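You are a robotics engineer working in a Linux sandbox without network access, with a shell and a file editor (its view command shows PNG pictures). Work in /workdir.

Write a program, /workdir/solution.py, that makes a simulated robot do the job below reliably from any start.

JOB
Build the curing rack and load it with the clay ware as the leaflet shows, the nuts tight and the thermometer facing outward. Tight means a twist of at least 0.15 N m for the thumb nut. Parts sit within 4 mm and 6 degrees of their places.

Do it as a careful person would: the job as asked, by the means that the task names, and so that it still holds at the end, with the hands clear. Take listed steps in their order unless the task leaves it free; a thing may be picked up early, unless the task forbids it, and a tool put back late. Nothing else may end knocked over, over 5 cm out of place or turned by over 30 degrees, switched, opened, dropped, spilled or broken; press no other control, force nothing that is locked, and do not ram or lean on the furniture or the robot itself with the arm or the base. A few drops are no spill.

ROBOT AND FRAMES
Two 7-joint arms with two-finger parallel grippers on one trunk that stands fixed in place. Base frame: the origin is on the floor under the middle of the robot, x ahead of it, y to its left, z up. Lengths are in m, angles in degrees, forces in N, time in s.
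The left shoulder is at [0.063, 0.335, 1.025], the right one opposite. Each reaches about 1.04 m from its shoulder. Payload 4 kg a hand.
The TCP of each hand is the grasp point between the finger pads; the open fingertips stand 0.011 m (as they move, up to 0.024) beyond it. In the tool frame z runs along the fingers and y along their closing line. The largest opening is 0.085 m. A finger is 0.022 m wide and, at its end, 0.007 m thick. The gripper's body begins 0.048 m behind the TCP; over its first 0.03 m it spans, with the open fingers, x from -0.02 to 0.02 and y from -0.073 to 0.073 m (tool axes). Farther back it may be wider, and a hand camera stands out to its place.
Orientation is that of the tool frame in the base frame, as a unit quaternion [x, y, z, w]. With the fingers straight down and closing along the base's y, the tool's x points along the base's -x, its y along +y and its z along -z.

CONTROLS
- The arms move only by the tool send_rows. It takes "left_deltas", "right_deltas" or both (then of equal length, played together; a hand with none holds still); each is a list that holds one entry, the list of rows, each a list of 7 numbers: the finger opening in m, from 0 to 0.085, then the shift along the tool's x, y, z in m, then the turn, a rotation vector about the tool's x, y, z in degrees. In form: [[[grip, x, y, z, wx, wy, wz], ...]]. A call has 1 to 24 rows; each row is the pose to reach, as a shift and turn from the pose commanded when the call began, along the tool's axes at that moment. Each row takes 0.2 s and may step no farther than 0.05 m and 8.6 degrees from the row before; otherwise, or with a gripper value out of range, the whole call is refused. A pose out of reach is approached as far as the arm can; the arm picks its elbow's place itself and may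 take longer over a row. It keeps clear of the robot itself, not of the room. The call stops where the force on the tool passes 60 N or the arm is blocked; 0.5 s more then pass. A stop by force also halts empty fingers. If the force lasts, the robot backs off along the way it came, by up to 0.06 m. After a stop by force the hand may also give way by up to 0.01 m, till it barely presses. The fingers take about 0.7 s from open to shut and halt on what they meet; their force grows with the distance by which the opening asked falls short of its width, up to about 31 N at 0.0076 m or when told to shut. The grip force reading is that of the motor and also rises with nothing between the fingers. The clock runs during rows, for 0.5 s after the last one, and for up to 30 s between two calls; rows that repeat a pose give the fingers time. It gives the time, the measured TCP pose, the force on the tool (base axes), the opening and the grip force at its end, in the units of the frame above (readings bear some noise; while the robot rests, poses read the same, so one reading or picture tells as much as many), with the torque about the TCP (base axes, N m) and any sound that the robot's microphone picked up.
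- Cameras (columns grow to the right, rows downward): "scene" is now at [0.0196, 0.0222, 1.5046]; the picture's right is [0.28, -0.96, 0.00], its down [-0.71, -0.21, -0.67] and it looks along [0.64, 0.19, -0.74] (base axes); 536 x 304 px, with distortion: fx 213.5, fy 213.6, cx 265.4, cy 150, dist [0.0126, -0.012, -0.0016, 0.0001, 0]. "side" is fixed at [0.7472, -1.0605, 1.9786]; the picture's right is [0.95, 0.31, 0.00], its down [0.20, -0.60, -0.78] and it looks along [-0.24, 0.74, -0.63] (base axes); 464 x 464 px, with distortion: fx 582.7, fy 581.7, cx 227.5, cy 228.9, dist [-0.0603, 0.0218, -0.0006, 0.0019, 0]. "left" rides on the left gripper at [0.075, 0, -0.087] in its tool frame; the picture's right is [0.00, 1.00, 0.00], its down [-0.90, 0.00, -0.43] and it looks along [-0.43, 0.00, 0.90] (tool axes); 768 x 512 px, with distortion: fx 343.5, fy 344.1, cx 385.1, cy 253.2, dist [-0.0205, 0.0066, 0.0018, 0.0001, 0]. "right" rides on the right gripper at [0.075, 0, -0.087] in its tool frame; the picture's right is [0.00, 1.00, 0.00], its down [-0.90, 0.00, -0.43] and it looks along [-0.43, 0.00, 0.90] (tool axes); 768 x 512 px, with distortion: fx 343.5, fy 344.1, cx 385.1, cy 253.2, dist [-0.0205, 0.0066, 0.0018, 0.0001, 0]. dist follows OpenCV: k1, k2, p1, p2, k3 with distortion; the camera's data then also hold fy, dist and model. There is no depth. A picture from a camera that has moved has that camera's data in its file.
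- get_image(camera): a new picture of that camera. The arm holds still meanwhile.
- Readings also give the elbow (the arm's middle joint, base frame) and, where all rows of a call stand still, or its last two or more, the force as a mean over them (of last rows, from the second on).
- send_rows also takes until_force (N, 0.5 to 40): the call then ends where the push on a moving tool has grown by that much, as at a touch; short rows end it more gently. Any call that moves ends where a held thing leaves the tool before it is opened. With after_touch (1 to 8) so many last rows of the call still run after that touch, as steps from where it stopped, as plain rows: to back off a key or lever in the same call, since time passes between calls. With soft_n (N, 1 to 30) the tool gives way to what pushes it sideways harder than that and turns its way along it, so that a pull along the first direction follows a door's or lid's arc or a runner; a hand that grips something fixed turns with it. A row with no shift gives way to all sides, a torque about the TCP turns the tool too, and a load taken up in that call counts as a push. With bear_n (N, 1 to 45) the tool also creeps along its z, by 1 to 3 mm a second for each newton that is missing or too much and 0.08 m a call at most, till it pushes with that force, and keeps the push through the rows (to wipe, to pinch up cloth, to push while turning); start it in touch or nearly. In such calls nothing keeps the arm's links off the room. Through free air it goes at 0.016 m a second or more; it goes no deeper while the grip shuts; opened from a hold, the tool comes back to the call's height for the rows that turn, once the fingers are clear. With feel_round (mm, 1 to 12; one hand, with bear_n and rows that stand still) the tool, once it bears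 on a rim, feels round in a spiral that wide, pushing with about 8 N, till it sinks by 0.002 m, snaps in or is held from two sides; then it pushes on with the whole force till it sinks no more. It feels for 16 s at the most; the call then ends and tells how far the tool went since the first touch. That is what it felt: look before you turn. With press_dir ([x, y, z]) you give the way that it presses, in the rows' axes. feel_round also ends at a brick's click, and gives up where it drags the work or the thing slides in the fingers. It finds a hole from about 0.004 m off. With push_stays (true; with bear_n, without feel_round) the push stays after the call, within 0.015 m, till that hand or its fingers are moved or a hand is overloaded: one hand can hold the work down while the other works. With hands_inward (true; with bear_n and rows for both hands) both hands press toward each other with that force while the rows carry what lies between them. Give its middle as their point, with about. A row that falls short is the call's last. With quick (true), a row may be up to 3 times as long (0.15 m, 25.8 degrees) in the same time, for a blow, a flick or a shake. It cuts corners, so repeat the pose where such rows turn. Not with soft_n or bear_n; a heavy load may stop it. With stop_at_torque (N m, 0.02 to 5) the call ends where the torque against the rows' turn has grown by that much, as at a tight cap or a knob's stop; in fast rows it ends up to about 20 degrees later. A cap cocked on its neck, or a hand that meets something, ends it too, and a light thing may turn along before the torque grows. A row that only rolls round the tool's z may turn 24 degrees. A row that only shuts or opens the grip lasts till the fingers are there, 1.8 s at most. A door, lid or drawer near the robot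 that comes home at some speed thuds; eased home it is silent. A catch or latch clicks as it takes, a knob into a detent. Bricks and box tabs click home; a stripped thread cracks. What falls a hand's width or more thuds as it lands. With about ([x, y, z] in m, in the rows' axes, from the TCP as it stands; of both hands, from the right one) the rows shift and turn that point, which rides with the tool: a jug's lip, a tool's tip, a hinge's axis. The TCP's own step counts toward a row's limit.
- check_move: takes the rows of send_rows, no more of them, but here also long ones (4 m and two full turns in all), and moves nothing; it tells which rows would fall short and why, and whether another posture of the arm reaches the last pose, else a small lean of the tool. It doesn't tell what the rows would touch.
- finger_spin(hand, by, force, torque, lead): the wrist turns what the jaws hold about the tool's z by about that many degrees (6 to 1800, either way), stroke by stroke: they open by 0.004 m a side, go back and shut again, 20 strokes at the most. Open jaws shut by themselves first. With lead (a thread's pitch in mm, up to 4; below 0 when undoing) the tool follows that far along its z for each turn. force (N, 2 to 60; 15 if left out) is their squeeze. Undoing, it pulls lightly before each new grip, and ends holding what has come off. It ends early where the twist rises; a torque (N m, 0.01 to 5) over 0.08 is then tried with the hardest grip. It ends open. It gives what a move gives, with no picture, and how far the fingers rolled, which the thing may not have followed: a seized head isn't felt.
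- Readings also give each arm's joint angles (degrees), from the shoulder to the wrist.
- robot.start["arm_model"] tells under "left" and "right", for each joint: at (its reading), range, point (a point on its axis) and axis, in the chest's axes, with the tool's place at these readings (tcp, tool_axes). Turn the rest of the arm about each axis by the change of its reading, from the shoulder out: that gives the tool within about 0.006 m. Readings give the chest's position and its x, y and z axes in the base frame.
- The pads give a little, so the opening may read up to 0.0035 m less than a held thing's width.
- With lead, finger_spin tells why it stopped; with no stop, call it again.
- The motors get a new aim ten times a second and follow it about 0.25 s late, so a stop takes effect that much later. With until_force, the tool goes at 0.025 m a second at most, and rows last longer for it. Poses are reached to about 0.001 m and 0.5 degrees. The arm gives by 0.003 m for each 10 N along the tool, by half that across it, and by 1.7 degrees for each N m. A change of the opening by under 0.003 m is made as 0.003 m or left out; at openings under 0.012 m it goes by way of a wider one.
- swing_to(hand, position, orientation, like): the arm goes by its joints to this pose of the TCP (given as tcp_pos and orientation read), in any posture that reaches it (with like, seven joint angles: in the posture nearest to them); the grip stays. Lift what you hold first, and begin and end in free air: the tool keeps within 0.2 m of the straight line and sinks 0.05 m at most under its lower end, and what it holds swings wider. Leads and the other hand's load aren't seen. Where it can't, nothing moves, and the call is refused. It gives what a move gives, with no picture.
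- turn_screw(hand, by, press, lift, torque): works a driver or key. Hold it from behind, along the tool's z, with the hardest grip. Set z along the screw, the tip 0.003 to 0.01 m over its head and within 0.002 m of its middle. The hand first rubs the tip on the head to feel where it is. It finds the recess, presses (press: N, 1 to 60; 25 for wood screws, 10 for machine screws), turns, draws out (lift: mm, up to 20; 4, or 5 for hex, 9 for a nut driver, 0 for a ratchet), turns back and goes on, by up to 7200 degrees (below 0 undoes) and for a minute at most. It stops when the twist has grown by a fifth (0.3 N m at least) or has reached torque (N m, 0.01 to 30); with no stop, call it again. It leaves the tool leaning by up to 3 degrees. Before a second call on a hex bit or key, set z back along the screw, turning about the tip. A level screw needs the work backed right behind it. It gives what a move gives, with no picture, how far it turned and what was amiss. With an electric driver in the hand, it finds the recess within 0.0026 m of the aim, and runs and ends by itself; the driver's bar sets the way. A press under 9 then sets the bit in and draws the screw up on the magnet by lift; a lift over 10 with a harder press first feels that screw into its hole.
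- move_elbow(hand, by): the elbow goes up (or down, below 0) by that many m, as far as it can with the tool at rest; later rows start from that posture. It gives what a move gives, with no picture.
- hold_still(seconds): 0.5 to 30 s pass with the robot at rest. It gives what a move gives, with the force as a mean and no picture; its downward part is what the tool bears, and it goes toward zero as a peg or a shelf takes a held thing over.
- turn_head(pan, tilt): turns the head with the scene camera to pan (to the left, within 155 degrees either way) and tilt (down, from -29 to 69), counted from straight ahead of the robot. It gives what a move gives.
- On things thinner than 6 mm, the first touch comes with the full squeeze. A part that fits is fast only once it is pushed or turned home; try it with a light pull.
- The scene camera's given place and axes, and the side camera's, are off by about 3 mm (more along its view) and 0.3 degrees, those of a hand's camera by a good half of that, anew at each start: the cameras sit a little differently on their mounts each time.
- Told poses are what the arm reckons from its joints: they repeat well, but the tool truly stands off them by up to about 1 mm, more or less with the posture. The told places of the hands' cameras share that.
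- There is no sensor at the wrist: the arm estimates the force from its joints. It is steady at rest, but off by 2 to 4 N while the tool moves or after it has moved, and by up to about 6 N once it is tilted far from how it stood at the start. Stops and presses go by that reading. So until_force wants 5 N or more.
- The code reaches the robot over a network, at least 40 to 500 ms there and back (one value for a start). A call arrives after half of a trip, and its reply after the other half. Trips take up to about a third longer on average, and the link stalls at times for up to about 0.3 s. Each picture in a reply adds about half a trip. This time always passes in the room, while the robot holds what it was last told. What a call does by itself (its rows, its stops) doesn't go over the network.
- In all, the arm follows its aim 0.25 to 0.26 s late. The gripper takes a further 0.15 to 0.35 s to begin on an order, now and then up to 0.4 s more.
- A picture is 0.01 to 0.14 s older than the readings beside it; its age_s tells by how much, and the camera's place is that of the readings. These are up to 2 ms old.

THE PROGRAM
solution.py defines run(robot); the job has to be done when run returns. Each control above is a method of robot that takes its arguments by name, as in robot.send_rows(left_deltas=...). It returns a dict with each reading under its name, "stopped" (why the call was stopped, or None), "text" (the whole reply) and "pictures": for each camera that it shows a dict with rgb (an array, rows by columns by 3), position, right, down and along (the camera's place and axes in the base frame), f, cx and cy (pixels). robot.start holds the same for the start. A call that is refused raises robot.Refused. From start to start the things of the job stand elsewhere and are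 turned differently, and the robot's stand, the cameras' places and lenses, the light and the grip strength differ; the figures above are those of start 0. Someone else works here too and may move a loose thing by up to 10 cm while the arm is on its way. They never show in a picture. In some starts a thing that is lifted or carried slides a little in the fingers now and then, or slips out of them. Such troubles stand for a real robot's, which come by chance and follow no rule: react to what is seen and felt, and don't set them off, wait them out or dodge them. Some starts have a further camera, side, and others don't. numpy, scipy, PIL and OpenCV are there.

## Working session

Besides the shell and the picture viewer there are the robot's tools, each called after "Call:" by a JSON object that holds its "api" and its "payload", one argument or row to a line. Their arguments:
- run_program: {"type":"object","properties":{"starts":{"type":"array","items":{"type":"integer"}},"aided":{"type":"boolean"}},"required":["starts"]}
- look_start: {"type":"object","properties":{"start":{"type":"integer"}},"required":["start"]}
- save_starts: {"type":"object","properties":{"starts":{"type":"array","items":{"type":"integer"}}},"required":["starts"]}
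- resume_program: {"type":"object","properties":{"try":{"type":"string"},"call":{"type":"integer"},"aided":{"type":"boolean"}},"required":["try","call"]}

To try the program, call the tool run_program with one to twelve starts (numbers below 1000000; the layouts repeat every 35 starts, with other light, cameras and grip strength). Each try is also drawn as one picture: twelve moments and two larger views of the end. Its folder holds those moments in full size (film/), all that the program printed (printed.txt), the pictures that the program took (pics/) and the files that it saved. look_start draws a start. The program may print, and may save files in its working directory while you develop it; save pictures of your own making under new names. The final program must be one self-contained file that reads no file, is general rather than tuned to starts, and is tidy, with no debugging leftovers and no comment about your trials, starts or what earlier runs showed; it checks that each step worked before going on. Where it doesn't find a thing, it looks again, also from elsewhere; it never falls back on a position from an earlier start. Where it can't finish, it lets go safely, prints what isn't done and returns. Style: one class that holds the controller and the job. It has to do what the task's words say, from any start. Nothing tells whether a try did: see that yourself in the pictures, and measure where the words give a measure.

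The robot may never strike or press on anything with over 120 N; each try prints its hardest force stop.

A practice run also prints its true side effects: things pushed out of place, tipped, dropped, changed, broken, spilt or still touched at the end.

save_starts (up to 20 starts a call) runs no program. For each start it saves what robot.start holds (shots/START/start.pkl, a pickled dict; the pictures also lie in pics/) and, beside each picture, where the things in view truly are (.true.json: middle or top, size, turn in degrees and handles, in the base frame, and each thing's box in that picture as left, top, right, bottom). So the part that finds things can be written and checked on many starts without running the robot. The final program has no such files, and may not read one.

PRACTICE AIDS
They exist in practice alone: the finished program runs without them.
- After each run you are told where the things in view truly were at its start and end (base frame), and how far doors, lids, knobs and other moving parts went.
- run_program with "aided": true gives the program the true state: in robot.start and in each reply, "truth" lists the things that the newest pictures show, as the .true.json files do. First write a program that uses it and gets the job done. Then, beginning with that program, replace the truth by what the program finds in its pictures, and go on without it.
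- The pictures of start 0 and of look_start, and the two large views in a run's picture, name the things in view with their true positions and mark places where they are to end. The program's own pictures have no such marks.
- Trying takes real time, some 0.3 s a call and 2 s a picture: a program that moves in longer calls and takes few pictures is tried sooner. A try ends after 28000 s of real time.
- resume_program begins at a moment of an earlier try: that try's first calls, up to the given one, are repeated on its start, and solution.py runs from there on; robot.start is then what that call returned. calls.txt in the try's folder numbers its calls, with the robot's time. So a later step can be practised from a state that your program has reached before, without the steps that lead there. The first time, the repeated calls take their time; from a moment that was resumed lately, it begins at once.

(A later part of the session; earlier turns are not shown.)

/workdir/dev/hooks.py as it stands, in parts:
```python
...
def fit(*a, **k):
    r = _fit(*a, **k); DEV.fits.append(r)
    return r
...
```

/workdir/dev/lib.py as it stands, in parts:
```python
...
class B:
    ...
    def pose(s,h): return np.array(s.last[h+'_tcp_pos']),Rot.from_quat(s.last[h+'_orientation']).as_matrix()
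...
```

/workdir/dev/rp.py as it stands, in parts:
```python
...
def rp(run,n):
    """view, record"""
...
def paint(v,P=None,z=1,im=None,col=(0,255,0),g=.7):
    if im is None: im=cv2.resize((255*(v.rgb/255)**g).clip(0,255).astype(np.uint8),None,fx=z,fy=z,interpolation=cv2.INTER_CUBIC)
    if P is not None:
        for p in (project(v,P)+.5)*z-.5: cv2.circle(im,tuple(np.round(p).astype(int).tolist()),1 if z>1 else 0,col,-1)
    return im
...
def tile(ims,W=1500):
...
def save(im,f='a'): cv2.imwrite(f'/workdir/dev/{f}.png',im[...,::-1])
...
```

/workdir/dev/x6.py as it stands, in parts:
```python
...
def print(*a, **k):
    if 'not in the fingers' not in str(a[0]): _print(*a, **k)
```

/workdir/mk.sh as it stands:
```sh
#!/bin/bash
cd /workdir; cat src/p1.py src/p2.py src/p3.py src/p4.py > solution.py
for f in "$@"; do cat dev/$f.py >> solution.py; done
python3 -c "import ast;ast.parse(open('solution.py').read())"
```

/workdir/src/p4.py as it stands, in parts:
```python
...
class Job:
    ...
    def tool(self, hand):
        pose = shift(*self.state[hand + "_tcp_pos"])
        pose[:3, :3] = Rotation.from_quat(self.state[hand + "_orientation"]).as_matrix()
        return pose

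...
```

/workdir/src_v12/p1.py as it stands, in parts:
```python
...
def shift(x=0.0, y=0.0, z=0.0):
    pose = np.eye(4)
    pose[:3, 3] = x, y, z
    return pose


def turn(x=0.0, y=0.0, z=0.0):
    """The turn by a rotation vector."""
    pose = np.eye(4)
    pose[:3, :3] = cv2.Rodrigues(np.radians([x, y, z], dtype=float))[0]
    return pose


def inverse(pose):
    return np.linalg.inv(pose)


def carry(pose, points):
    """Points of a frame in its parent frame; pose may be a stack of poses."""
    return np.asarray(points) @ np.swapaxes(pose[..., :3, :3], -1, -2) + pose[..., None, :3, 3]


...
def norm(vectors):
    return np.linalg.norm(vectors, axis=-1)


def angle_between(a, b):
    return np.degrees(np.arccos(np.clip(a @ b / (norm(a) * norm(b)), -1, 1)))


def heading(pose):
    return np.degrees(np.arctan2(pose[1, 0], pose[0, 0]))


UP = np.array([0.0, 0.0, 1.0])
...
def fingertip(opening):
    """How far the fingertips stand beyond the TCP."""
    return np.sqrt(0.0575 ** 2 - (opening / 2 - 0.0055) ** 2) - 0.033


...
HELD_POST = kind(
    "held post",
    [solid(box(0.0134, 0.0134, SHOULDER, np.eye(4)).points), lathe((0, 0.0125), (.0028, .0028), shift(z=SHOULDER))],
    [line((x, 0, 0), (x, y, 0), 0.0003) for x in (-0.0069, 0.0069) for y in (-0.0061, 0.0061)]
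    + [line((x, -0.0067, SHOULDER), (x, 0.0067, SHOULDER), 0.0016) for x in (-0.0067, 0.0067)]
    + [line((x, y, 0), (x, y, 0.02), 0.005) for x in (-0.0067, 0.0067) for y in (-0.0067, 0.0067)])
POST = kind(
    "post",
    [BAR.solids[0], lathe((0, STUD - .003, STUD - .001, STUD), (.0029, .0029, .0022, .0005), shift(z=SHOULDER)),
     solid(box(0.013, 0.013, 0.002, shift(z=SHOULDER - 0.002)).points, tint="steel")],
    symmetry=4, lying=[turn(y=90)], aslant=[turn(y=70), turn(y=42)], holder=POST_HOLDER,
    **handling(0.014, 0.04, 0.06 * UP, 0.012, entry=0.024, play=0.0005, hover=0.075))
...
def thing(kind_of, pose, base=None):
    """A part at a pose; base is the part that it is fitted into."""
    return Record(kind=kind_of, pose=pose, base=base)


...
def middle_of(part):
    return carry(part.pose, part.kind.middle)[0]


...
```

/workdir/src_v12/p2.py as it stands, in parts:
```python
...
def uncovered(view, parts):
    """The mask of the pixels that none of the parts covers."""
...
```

```bash
cd /workdir/dev && export OMP_NUM_THREADS=1 OPENBLAS_NUM_THREADS=1 && sed -n 20,60p rp.py; cat > a2.py <<'EOF'
from rp import *
run='046_start114'; ims=[]
for n in (24,28,36,53):
    v,d=rp(run,n); i,hand,grip,first,origin=d.load
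    p=thing(POST,v.tool@inverse(first))
    ims.append(paint(v,None,1)[100:512,184:584]); 
    post=thing(HELD_POST,max(p.pose@POST.spins,key=lambda pose:pose[:3,1]@v.tool[:3,1]))
    bare=Record(**dict(vars(v),hand=[],clear=uncovered(v,[]),maps={}))
    pad = shift(*carry(v.tool, (fingertip(POST.width) - 0.01) * UP)[0]) @ turn(z=heading(v.tool))
    print(n,heading(v.tool),[f"{a}:{fit([bare],[post],[],[0.0006,0.0004,0.0003,0.3,0.7,0.3],(3,2,2),pad,start=pad@turn(y=a)@inverse(pad)).quality:.2f}" for a in range(-14,15,1)])
    t=min(d.true,key=lambda t:norm(middle_of(t)-middle_of(p))); print(t.t['centre'],t.t['tilt'],middle_of(p),angle_between(p.pose[:3,2],UP), carry(inverse(p.pose),v.eye))
save(tile(ims,1600))
EOF
python3 a2.py
```

```text
    for t,(n,p,b) in zip(d.parts,d.things): t.base=None if b is None else d.parts[b]
    d.true=truths(d.truth); d.picture=pic
    return v,d
def count(run): return len(glob.glob(f'/workdir/runs/{run}/v*.pkl'))
def paint(v,P=None,z=1,im=None,col=(0,255,0),g=.7):
    if im is None: im=cv2.resize((255*(v.rgb/255)**g).clip(0,255).astype(np.uint8),None,fx=z,fy=z,interpolation=cv2.INTER_CUBIC)
    if P is not None:
        for p in (project(v,P)+.5)*z-.5: cv2.circle(im,tuple(np.round(p).astype(int).tolist()),1 if z>1 else 0,col,-1)
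    return im
def crop(v,im,P,z,m=20):
    q=project(v,P); a=np.clip(q.min(0)-m,0,[767,511]).astype(int); b=np.clip(q.max(0)+m,0,[767,511]).astype(int)
    return im[a[1]*z:b[1]*z,a[0]*z:b[0]*z]
def tile(ims,W=1500):
    rows=[];cur=[];w=0
    for im in ims:
        if cur and w+im.shape[1]>W: rows.append(cur);cur=[];w=0
        cur.append(im);w+=im.shape[1]+4
    rows.append(cur)
    H=sum(max(i.shape[0] for i in r)+4 for r in rows); W=max(sum(i.shape[1]+4 for i in r) for r in rows)
    out=np.zeros((H,W,3),np.uint8);y=0
    for r in rows:
        x=0
        for i in r: out[y:y+i.shape[0],x:x+i.shape[1]]=i;x+=i.shape[1]+4
        y+=max(i.shape[0] for i in r)+4
    return out
def save(im,f='a'): cv2.imwrite(f'/workdir/dev/{f}.png',im[...,::-1])
import json
def raw(run,n):
    f=glob.glob(f'/workdir/runs/{run}/pics/{int(n):03d}_*.png')[0]
    return dict(json.load(open(f[:-3]+'json')),rgb=cv2.imread(f)[...,::-1].copy())
def raws(run): return sorted((int(b.split('_')[0]),b.split('_')[1][:-4]) for b in map(os.path.basename,glob.glob(f'/workdir/runs/{run}/pics/*.png')) if b[:3]!='000')
def mount_of(run,hand): return camera_mount([make_view(raw(run,n)) for n,h in raws(run) if h==hand][:3 if hand=='left' else 2]) if False else camera_mount([make_view(raw(run,n)) for n in [n for n,h in raws(run) if h==hand][:3 if hand=='left' else 2]])
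24 -132.7599559167924 ['-14:-0.00', '-13:-0.01', '-12:0.00', '-11:0.18', '-10:0.21', '-9:0.21', '-8:1.08', '-7:1.09', '-6:1.09', '-5:1.03', '-4:0.96', '-3:1.01', '-2:1.03', '-1:1.04', '0:1.02', '1:1.01', '2:1.41', '3:1.41', '4:1.42', '5:1.42', '6:1.42', '7:1.42', '8:0.51', '9:0.52', '10:0.51', '11:0.50', '12:0.50', '13:0.37', '14:0.36']
[0.33, 0.045, 1.037] 6 [0.3286 0.0414 1.0381] 0.30128828594014134 [[-0.1364  0.0005  0.044 ]]
28 -132.3257055499639 ['-14:1.04', '-13:1.07', '-12:1.06', '-11:1.05', '-10:1.25', '-9:1.24', '-8:0.82', '-7:0.85', '-6:0.84', '-5:1.47', '-4:1.46', '-3:1.49', '-2:1.48', '-1:1.48', '0:1.52', '1:1.57', '2:1.58', '3:1.77', '4:1.77', '5:0.53', '6:0.44', '7:0.43', '8:0.43', '9:0.39', '10:0.43', '11:0.43', '12:0.40', '13:0.41', '14:0.39']
[0.345, 0.034, 0.999] 8 [0.3435 0.0309 1.    ] 2.1950189654908616 [[-0.1364  0.0005  0.044 ]]
36 -132.346884264365 ['-14:0.04', '-13:0.07', '-12:0.07', '-11:0.32', '-10:0.32', '-9:0.29', '-8:0.31', '-7:1.02', '-6:1.04', '-5:0.98', '-4:0.91', '-3:0.95', '-2:0.95', '-1:0.95', '0:0.94', '1:0.94', '2:1.42', '3:1.42', '4:1.41', '5:1.43', '6:1.43', '7:1.43', '8:0.43', '9:0.38', '10:0.35', '11:0.31', '12:0.38', '13:0.38', '14:0.44']
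[0.334, 0.046, 1.037] 9 [0.3318 0.0426 1.0385] 2.339549624645838 [[-0.1364  0.0005  0.044 ]]
53 47.68472267980037 ['-14:0.43', '-13:0.64', '-12:0.68', '-11:0.62', '-10:0.65', '-9:0.70', '-8:0.74', '-7:0.72', '-6:0.73', '-5:0.73', '-4:0.75', '-3:0.60', '-2:0.64', '-1:0.63', '0:1.32', '1:1.30', '2:1.30', '3:1.31', '4:0.53', '5:0.56', '6:0.53', '7:0.40', '8:0.38', '9:0.37', '10:0.41', '11:0.43', '12:0.45', '13:0.52', '14:0.46']
[0.354, 0.02, 1.038] 0 [0.3539 0.0207 1.0382] 0.1000054757678166 [[-0.1339  0.0005  0.0874]]
```

View /workdir/dev/a.png

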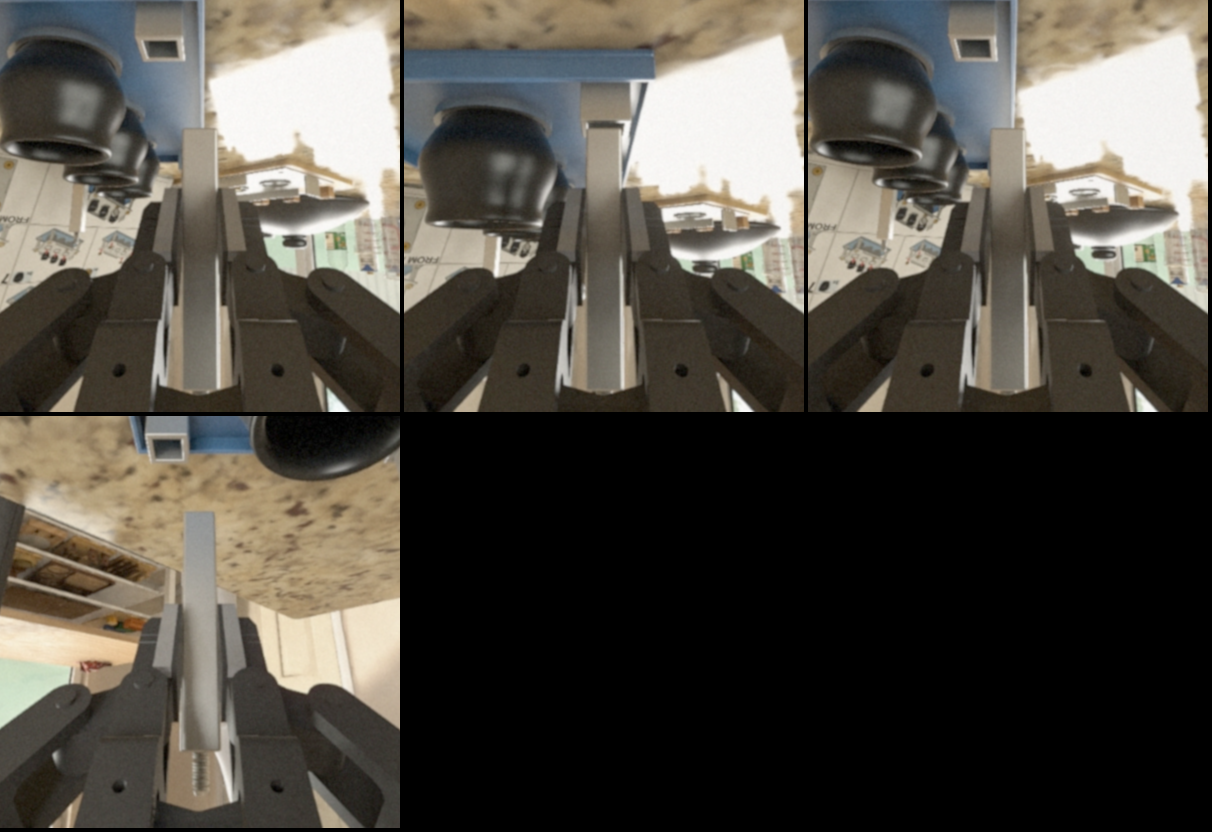

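```bash
cd /workdir && rm -rf src_v12 && cp -r src src_v12 && ./mk.sh && cp solution.py /tmp/clean_v12.py && grep -c "" solution.py && grep -n "DEV\|truth\|open(" solution.py
```

```text
1898
1414:                rating, pose = max((lead for lead in leads if is_open(lead[1])), key=lambda lead: lead[0],
1424:        def is_open(pose):
```

Call:
{"api": "run_program", "payload": {
  "starts": [156,158,161,163]
}}

```text
start 156: the program ran to its end; ended at 804 s after 447 calls; force stops 0; side effects: none; picture: runs/047_start156/film.png
truly, at the start (base frame, m): blue oven pan middle [0.508, 0.156, 0.929], turned 107.0 degrees; upper deck middle [0.605, 0.444, 0.941], turned 1.0 degrees; square post middle [0.489, 0.568, 0.979], turned -89.0 degrees; square post middle [0.559, 0.568, 0.979], turned -89.0 degrees; square post middle [0.629, 0.569, 0.979], turned -89.0 degrees; square post middle [0.699, 0.569, 0.979], turned -89.0 degrees; little clay pot middle [0.474, -0.163, 0.955], turned -90.0 degrees; clay beaker middle [0.474, -0.257, 0.951], turned -90.0 degrees; little clay pot middle [0.578, -0.163, 0.955], turned -90.0 degrees; clay beaker middle [0.578, -0.257, 0.951], turned -90.0 degrees; little clay pot middle [0.682, -0.162, 0.955], turned -90.0 degrees; clay beaker middle [0.682, -0.256, 0.951], turned -90.0 degrees; oven thermometer middle [0.71, -0.322, 0.958], turned -90.0 degrees; thumb nut middle [0.465, -0.328, 0.932], turned -90.0 degrees; thumb nut middle [0.523, -0.328, 0.932], turned -90.0 degrees; thumb nut middle [0.581, -0.328, 0.932], turned -90.0 degrees
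truly, at the end (base frame, m): blue oven pan middle [0.508, 0.156, 0.929], turned 107.0 degrees; upper deck middle [0.51, 0.172, 1.009], turned -63.0 degrees; square post middle [0.608, 0.047, 0.973], turned -73.0 degrees; square post middle [0.486, 0.011, 0.973], turned -163.0 degrees; square post middle [0.53, 0.301, 0.973], turned -73.0 degrees; square post middle [0.407, 0.264, 0.973], turned -73.0 degrees; little clay pot middle [0.483, 0.236, 0.949], turned -73.0 degrees; clay beaker middle [0.474, -0.257, 0.951], turned -90.0 degrees; little clay pot middle [0.507, 0.156, 0.949], turned -73.0 degrees; clay beaker middle [0.578, -0.257, 0.951], turned -90.0 degrees; little clay pot middle [0.53, 0.076, 0.949], turned -104.0 degrees; clay beaker middle [0.682, -0.256, 0.951], turned -90.0 degrees; oven thermometer middle [0.71, -0.322, 0.958], turned -90.0 degrees; thumb nut middle [0.465, -0.328, 0.932], turned -90.0 degrees; thumb nut middle [0.523, -0.328, 0.932], turned -90.0 degrees; thumb nut middle [0.581, -0.328, 0.932], turned -90.0 degrees
not done: a deck can't be fitted; still to be fitted: deck, nut, nut, nut, nut, beaker, beaker, beaker, thermometer

start 158: the program ran to its end; ended at 1774 s after 963 calls; force stops 0; side effects: none; picture: runs/047_start158/film.png
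truly, at the start (base frame, m): blue oven pan middle [0.475, -0.042, 0.929], turned 11.0 degrees; upper deck middle [0.606, 0.348, 0.941], turned 3.0 degrees; square post middle [0.486, 0.467, 0.979], turned -87.0 degrees; square post middle [0.556, 0.471, 0.979], turned -87.0 degrees; square post middle [0.626, 0.474, 0.979], turned -87.0 degrees; square post middle [0.696, 0.477, 0.979], turned -87.0 degrees; little clay pot middle [0.465, -0.223, 0.955], turned 6.0 degrees; clay beaker middle [0.483, -0.36, 0.951], turned -93.0 degrees; little clay pot middle [0.591, -0.27, 0.955], turned -93.0 degrees; clay beaker middle [0.572, -0.366, 0.951], turned 167.0 degrees; little clay pot middle [0.695, -0.275, 0.955], turned -93.0 degrees; clay beaker middle [0.691, -0.369, 0.951], turned -93.0 degrees; oven thermometer middle [0.715, -0.436, 0.958], turned -93.0 degrees; thumb nut middle [0.47, -0.43, 0.932], turned -93.0 degrees; thumb nut middle [0.528, -0.433, 0.932], turned -93.0 degrees; thumb nut middle [0.586, -0.435, 0.932], turned -93.0 degrees
truly, at the end (base frame, m): blue oven pan middle [0.475, -0.042, 0.929], turned 11.0 degrees; upper deck middle [0.477, -0.043, 1.03], turned 11.0 degrees; square post middle [0.616, -0.08, 0.973], turned -82.0 degrees; square post middle [0.593, 0.044, 0.973], turned -81.0 degrees; square post middle [0.357, -0.129, 0.973], turned -172.0 degrees; square post middle [0.333, -0.005, 0.973], turned -172.0 degrees; little clay pot middle [0.557, -0.027, 0.949], turned 17.0 degrees; clay beaker middle [0.558, -0.028, 1.043], turned -67.0 degrees; little clay pot middle [0.474, -0.043, 0.949], turned -66.0 degrees; clay beaker middle [0.476, -0.043, 1.043], turned -153.0 degrees; little clay pot middle [0.392, -0.057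, 0.949], turned -22.0 degrees; clay beaker middle [0.394, -0.059, 1.043], turned -36.0 degrees; oven thermometer middle [0.446, -0.108, 1.05], turned 11.0 degrees; thumb nut middle [0.593, 0.044, 1.024], turned 70.0 degrees; thumb nut middle [0.616, -0.08, 1.024], turned -38.0 degrees; thumb nut middle [0.333, -0.005, 1.024], turned 63.0 degrees

start 161: the program ran to its end; ended at 1717 s after 908 calls; force stops 0; side effects: none; picture: runs/047_start161/film.png
truly, at the start (base frame, m): blue oven pan middle [0.51, 0.175, 0.929], turned -83.0 degrees; upper deck middle [0.58, 0.499, 0.941], turned -2.0 degrees; square post middle [0.47, 0.628, 0.979], turned -92.0 degrees; square post middle [0.539, 0.625, 0.979], turned -92.0 degrees; square post middle [0.609, 0.623, 0.979], turned -92.0 degrees; square post middle [0.679, 0.62, 0.979], turned -92.0 degrees; little clay pot middle [0.47, -0.085, 0.955], turned -179.0 degrees; clay beaker middle [0.465, -0.215, 0.951], turned -88.0 degrees; little clay pot middle [0.565, -0.116, 0.955], turned -88.0 degrees; clay beaker middle [0.594, -0.207, 0.951], turned -118.0 degrees; little clay pot middle [0.696, -0.111, 0.955], turned -15.0 degrees; clay beaker middle [0.673, -0.206, 0.951], turned -88.0 degrees; oven thermometer middle [0.702, -0.27, 0.958], turned -88.0 degrees; thumb nut middle [0.458, -0.286, 0.932], turned -88.0 degrees; thumb nut middle [0.516, -0.283, 0.932], turned -88.0 degrees; thumb nut middle [0.574, -0.281, 0.932], turned -88.0 degrees
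truly, at the end (base frame, m): blue oven pan middle [0.51, 0.175, 0.929], turned -83.0 degrees; upper deck middle [0.511, 0.174, 1.03], turned -83.0 degrees; square post middle [0.588, 0.052, 0.973], turned -85.0 degrees; square post middle [0.463, 0.037, 0.973], turned -86.0 degrees; square post middle [0.556, 0.314, 0.973], turned -84.0 degrees; square post middle [0.432, 0.298, 0.973], turned 7.0 degrees; little clay pot middle [0.501, 0.259, 0.949], turned -142.0 degrees; clay beaker middle [0.501, 0.256, 1.043], turned -36.0 degrees; little clay pot middle [0.51, 0.175, 0.949], turned -35.0 degrees; clay beaker middle [0.511, 0.173, 1.043], turned -81.0 degrees; little clay pot middle [0.521, 0.091, 0.949], turned 8.0 degrees; clay beaker middle [0.521, 0.091, 1.043], turned -36.0 degrees; oven thermometer middle [0.448, 0.208, 1.05], turned -82.0 degrees; thumb nut middle [0.556, 0.314, 1.024], turned 23.0 degrees; thumb nut middle [0.432, 0.298, 1.024], turned 64.0 degrees; thumb nut middle [0.588, 0.052, 1.024], turned 1.0 degrees

start 163: the program ran to its end; ended at 1585 s after 787 calls; force stops 0; side effects: none; picture: runs/047_start163/film.png
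truly, at the start (base frame, m): blue oven pan middle [0.469, 0.048, 0.929], turned -43.0 degrees; upper deck middle [0.576, 0.397, 0.941], turned -2.0 degrees; square post middle [0.465, 0.525, 0.979], turned -92.0 degrees; square post middle [0.535, 0.523, 0.979], turned -92.0 degrees; square post middle [0.605, 0.521, 0.979], turned -92.0 degrees; square post middle [0.675, 0.519, 0.979], turned -92.0 degrees; little clay pot middle [0.489, -0.218, 0.955], turned -88.0 degrees; clay beaker middle [0.514, -0.315, 0.951], turned -51.0 degrees; little clay pot middle [0.593, -0.215, 0.955], turned -88.0 degrees; clay beaker middle [0.612, -0.314, 0.951], turned 123.0 degrees; little clay pot middle [0.697, -0.213, 0.955], turned -88.0 degrees; clay beaker middle [0.7, -0.307, 0.951], turned -88.0 degrees; oven thermometer middle [0.728, -0.372, 0.958], turned -88.0 degrees; thumb nut middle [0.484, -0.384, 0.932], turned -88.0 degrees; thumb nut middle [0.542, -0.382, 0.932], turned -88.0 degrees; thumb nut middle [0.6, -0.38, 0.932], turned -88.0 degrees
truly, at the end (base frame, m): blue oven pan middle [0.468, 0.049, 0.929], turned -43.0 degrees; upper deck middle [0.468, 0.047, 1.03], turned -43.0 degrees; square post middle [0.608, 0.005, 0.973], turned -133.0 degrees; square post middle [0.521, -0.087, 0.973], turned -135.0 degrees; square post middle [0.415, 0.185, 0.973], turned -135.0 degrees; square post middle [0.329, 0.094, 0.973], turned -136.0 degrees; little clay pot middle [0.528, -0.009, 0.949], turned -72.0 degrees; clay beaker middle [0.53, -0.01, 1.043], turned -19.0 degrees; little clay pot middle [0.407, 0.106, 0.949], turned -57.0 degrees; clay beaker middle [0.408, 0.104, 1.043], turned 170.0 degrees; little clay pot middle [0.469, 0.049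, 0.949], turned -42.0 degrees; clay beaker middle [0.469, 0.048, 1.043], turned -27.0 degrees; oven thermometer middle [0.398, 0.034, 1.05], turned -43.0 degrees; thumb nut middle [0.607, 0.005, 1.024], turned -64.0 degrees; thumb nut middle [0.415, 0.185, 1.024], turned 61.0 degrees; thumb nut middle [0.521, -0.087, 1.024], turned -39.0 degrees
```

```bash
cd /workdir && ls runs/047_start156 runs/047_start156/pics | tr '\n' ' ' | sed 's/[0-9]*_[a-z]*.json //g' | cut -c1-2500; echo; cat runs/047_start156/printed.txt; grep -n "get_image" runs/047_start156/calls.txt | awk '{printf "%s@%s ",$1,$2}' | sed 's/[0-9]*://g'; cat dev/r8.py
```

```text
runs/047_start156: calls.txt film film.png pics printed.txt solution.py  runs/047_start156/pics: 000_left.png 000_right.png 000_scene.png 000_side.png 005_scene.png 010_left.png 015_left.png 020_left.png 029_right.png 034_right.png 044_left.png 047_left.png 053_left.png 055_left.png 060_left.png 063_left.png 072_right.png 075_right.png 077_right.png 082_right.png 085_right.png 089_right.png 092_right.png 097_right.png 100_right.png 102_right.png 107_right.png 110_right.png 114_right.png 117_right.png 125_left.png 129_left.png 134_left.png 137_left.png 142_left.png 148_left.png 150_left.png 152_left.png 154_left.png 156_left.png 162_left.png 164_left.png 169_left.png 172_left.png 174_left.png 179_left.png 184_left.png 186_left.png 188_left.png 190_left.png 193_left.png 198_left.png 200_left.png 205_left.png 208_left.png 210_left.png 212_left.png 217_left.png 222_left.png 224_left.png 226_left.png 231_left.png 234_left.png 239_left.png 242_left.png 246_left.png 252_left.png 254_left.png 256_left.png 258_left.png 260_left.png 265_left.png 268_left.png 270_left.png 272_left.png 276_left.png 279_left.png 284_left.png 286_left.png 288_left.png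 290_left.png 292_left.png 304_left.png 306_left.png 309_left.png 311_left.png 315_left.png 317_left.png 319_left.png 321_left.png 323_left.png 329_left.png 331_left.png 334_left.png 337_left.png 341_left.png 344_left.png 348_left.png 356_right.png 359_right.png 361_right.png 363_right.png 367_right.png 369_right.png 371_right.png 373_right.png 375_right.png 380_right.png 388_left.png 391_left.png 394_left.png 398_left.png 401_left.png 405_left.png 408_left.png 411_left.png 416_left.png 423_right.png 426_right.png 428_right.png 430_right.png 434_right.png 438_right.png 446_left.png 448_left.png 451_left.png 455_left.png 458_left.png 461_left.png 465_left.png 468_left.png 471_left.png 477_left.png 484_right.png 487_right.png 489_right.png 491_right.png 

not done: a deck can't be fitted; still to be fitted: deck, nut, nut, nut, nut, beaker, beaker, beaker, thermometer
3@17.2 7@24.5 11@32.0 15@36.8 22@48.6 26@53.5 33@79.7 36@83.9 40@91.9 42@93.7 46@99.6 48@105.2 55@121.3 58@125.3 60@126.7 64@134.9 66@137.5 70@143.9 72@148.3 76@160.2 79@164.5 81@165.9 85@173.1 87@174.9 91@180.9 93@185.9 100@200.8 104@206.6 108@213.9 111@218.4 115@229.2 120@238.3 122@240.2 124@241.7 126@243.2 128@245.2 133@255.5 135@261.0 139@268.7 142@273.2 144@274.5 148@285.2 153@294.2 155@296.1 157@297.8 159@299.4 161@301.3 166@310.7 168@316.3 172@326.3 175@330.7 177@332.0 179@333.4 183@342.4 188@351.4 190@353.2 192@354.8 196@363.8 199@370.7 203@380.4 206@384.9 210@395.1 215@403.9 217@405.6 219@407.3 221@408.7 223@410.2 228@420.1 230@426.0 232@431.0 234@435.7 238@443.2 241@448.0 245@455.8 247@457.6 249@459.2 251@460.6 253@462.1 264@477.3 266@479.9 269@485.0 271@486.3 275@492.0 277@493.7 279@495.3 281@496.7 283@498.1 288@506.0 290@508.3 293@513.3 296@520.2 299@526.8 302@531.8 306@540.7 313@554.7 316@559.6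 318@560.9 320@562.4 324@567.6 326@569.2 328@570.9 330@572.2 332@573.7 337@582.0 344@597.3 347@602.1 350@608.8 353@615.8 356@620.8 360@629.9 363@636.9 366@641.7 370@650.8 377@664.4 380@669.3 382@670.6 384@672.7 388@682.1 391@686.8 399@705.1 401@709.8 404@714.3 407@721.0 410@728.0 413@733.0 417@742.0 420@752.6 423@756.9 428@770.3 435@784.7 438@789.5 440@790.9 442@792.9 from rp import *
run=sys.argv[1]; ims=[]
F=sorted(f for f in glob.glob(f'/workdir/runs/{run}/pics/*.png') if int(os.path.basename(f).split('_')[0])>0)
for a in sys.argv[2:]:
    f=[f for f in F if os.path.basename(f).startswith(a+'_')][0]; im=cv2.resize(cv2.imread(f)[...,::-1].copy(),(512,341),interpolation=cv2.INTER_AREA); cv2.putText(im,a,(5,20),0,.6,(255,255,0),2); ims.append(im)
save(tile(ims,1560))
```

View /workdir/runs/047_start156/film.png

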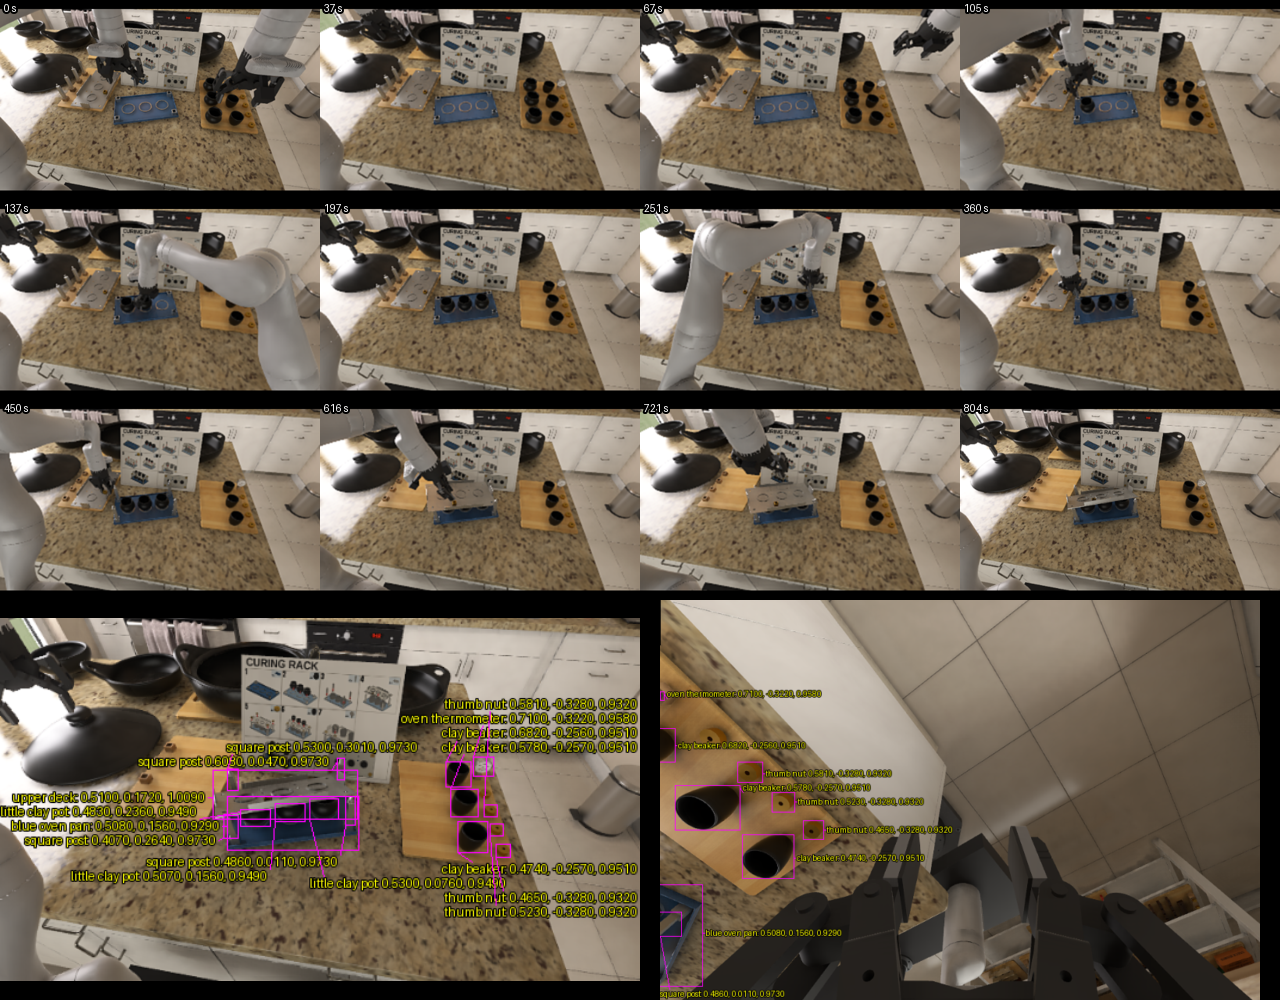

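```bash
cd /workdir && for s in 156 158 161 163; do stat -c '%y %n' runs/047_start$s/film.png runs/047_start$s/pics/010_* runs/047_start$s/solution.py 2>/dev/null | cut -c12-19,36-; done; sed -n 255,300p runs/047_start156/calls.txt | tr '\n' ';' | sed 's/ s send_rows/r/g; s/ s get_image/I/g'; cd dev; export OMP_NUM_THREADS=1 OPENBLAS_NUM_THREADS=1; python3 r8.py 047_start156 304 306 309 311 315 317 323 329 331 334 337 341 344 348 356
```

```text
00:00:00 runs/047_start156/film.png
00:00:00 runs/047_start156/pics/010_left.json
00:00:00 runs/047_start156/pics/010_left.png
05:24:20 runs/047_start156/solution.py
00:00:00 runs/047_start158/film.png
00:00:00 runs/047_start158/pics/010_left.json
00:00:00 runs/047_start158/pics/010_left.png
05:24:20 runs/047_start158/solution.py
00:00:00 runs/047_start161/film.png
00:00:00 runs/047_start161/pics/010_left.json
00:00:00 runs/047_start161/pics/010_left.png
05:24:20 runs/047_start161/solution.py
00:00:00 runs/047_start163/film.png
00:00:00 runs/047_start163/pics/010_left.json
00:00:00 runs/047_start163/pics/010_left.png
05:24:19 runs/047_start163/solution.py
255 465.1r;256 466.2r;257 467.2r;258 469.0r;259 470.0r;260 471.1r;261 473.6r;262 475.1r;263 477.2r;264 477.3I;265 479.8r;266 479.9I;267 481.9r;268 484.8r;269 485.0I;270 486.1r;271 486.3I;272 488.4r;273 490.2r;274 491.9r;275 492.0I;276 493.5r;277 493.7I;278 495.1r;279 495.3I;280 496.6r;281 496.7I;282 498.0r;283 498.1I;284 499.4r;285 502.5r;286 503.8r;287 505.9r;288 506.0I;289 508.2r;290 508.3I;291 510.1r;292 513.1r;293 513.3I;294 515.5r;295 520.1r;296 520.2I;297 525.2r;298 526.7r;299 526.8I;300 528.6r;
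```

View /workdir/dev/a.png

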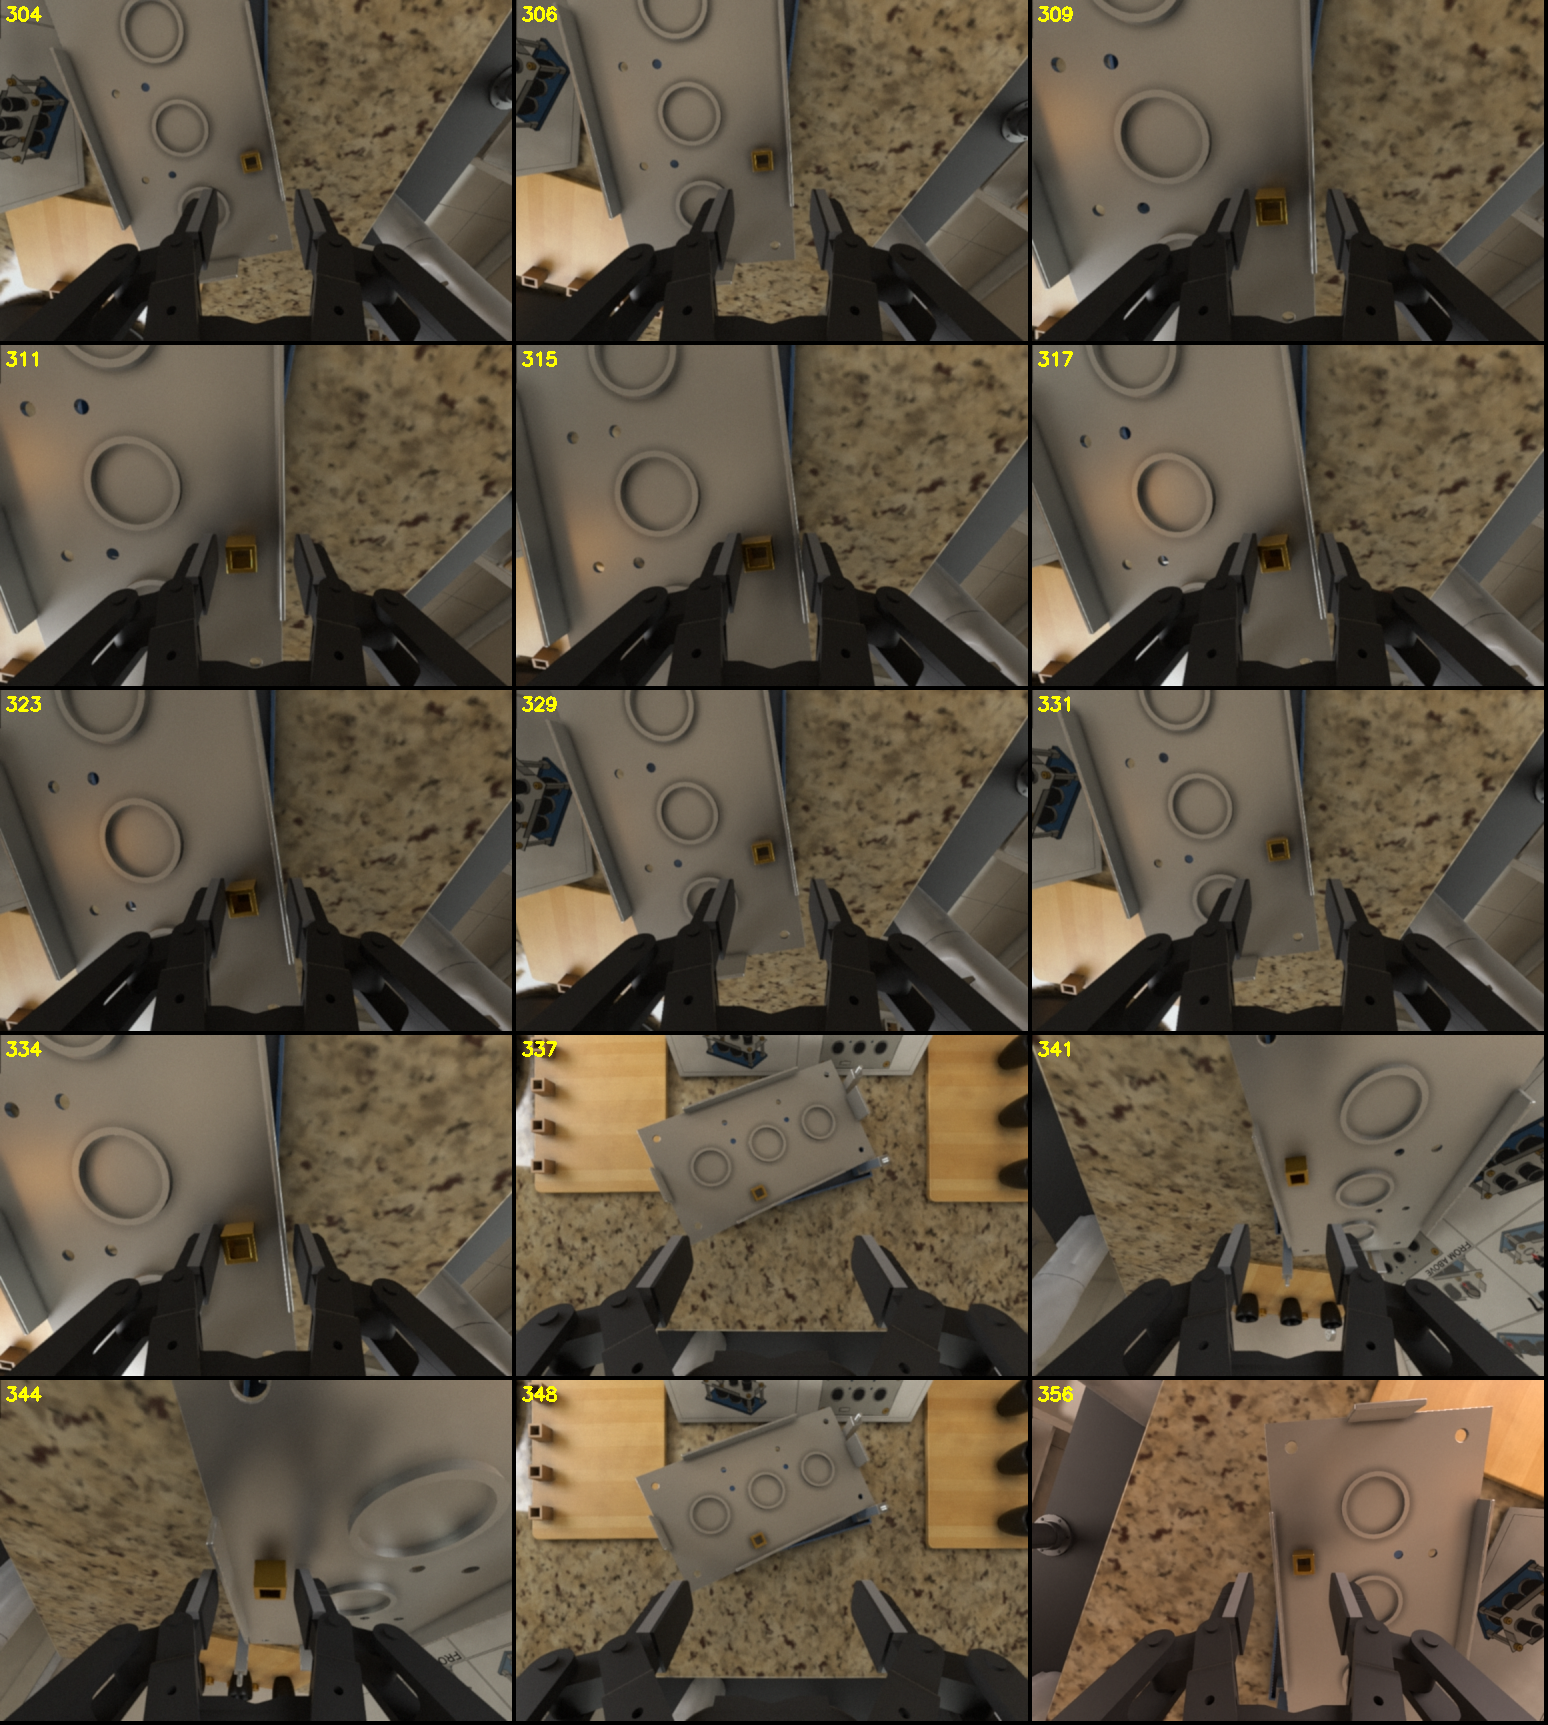

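```bash
cd /workdir && ls -la --time-style=full-iso runs | tail -7 | cut -c30-; ls -la --time-style=full-iso runs/047_start163 | cut -c30-; sed -n 232,256p runs/047_start156/calls.txt | tr '\n' ';' | sed 's/ s send_rows/r/g; s/ s get_image/I/g'; cd dev; export OMP_NUM_THREADS=1 OPENBLAS_NUM_THREADS=1; python3 r8.py 047_start156 268 270 272 276 279 284 286 288 290 292 304
```

```text
88 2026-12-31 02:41:15.903911928 +0000 045_start13
88 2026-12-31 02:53:38.823943263 +0000 045_start76
96 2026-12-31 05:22:32.480320070 +0000 046_start114
96 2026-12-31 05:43:58.580374315 +0000 047_start156
96 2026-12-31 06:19:04.020463119 +0000 047_start158
96 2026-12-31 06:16:25.000456412 +0000 047_start161
96 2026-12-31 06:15:27.564453990 +0000 047_start163

4096 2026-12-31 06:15:27.564453990 +0000 .
4096 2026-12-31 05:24:20.712324635 +0000 ..
7423 1970-01-01 00:00:00.000000000 +0000 calls.txt
4096 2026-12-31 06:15:27.484453986 +0000 film
9874 1970-01-01 00:00:00.000000000 +0000 film.png
6384 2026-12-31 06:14:37.411225591 +0000 pics
   0 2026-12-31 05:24:20.274443899 +0000 printed.txt
8147 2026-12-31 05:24:19.943050592 +0000 solution.py
232 431.0I;233 435.6r;234 435.7I;235 438.2r;236 441.0 s swing_to;237 443.1r;238 443.2I;239 444.9r;240 447.8r;241 448.0I;242 449.5r;243 451.4r;244 455.7r;245 455.8I;246 457.3r;247 457.6I;248 459.0r;249 459.2I;250 460.5r;251 460.6I;252 462.0r;253 462.1I;254 463.4r;255 465.1r;256 466.2r;
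```

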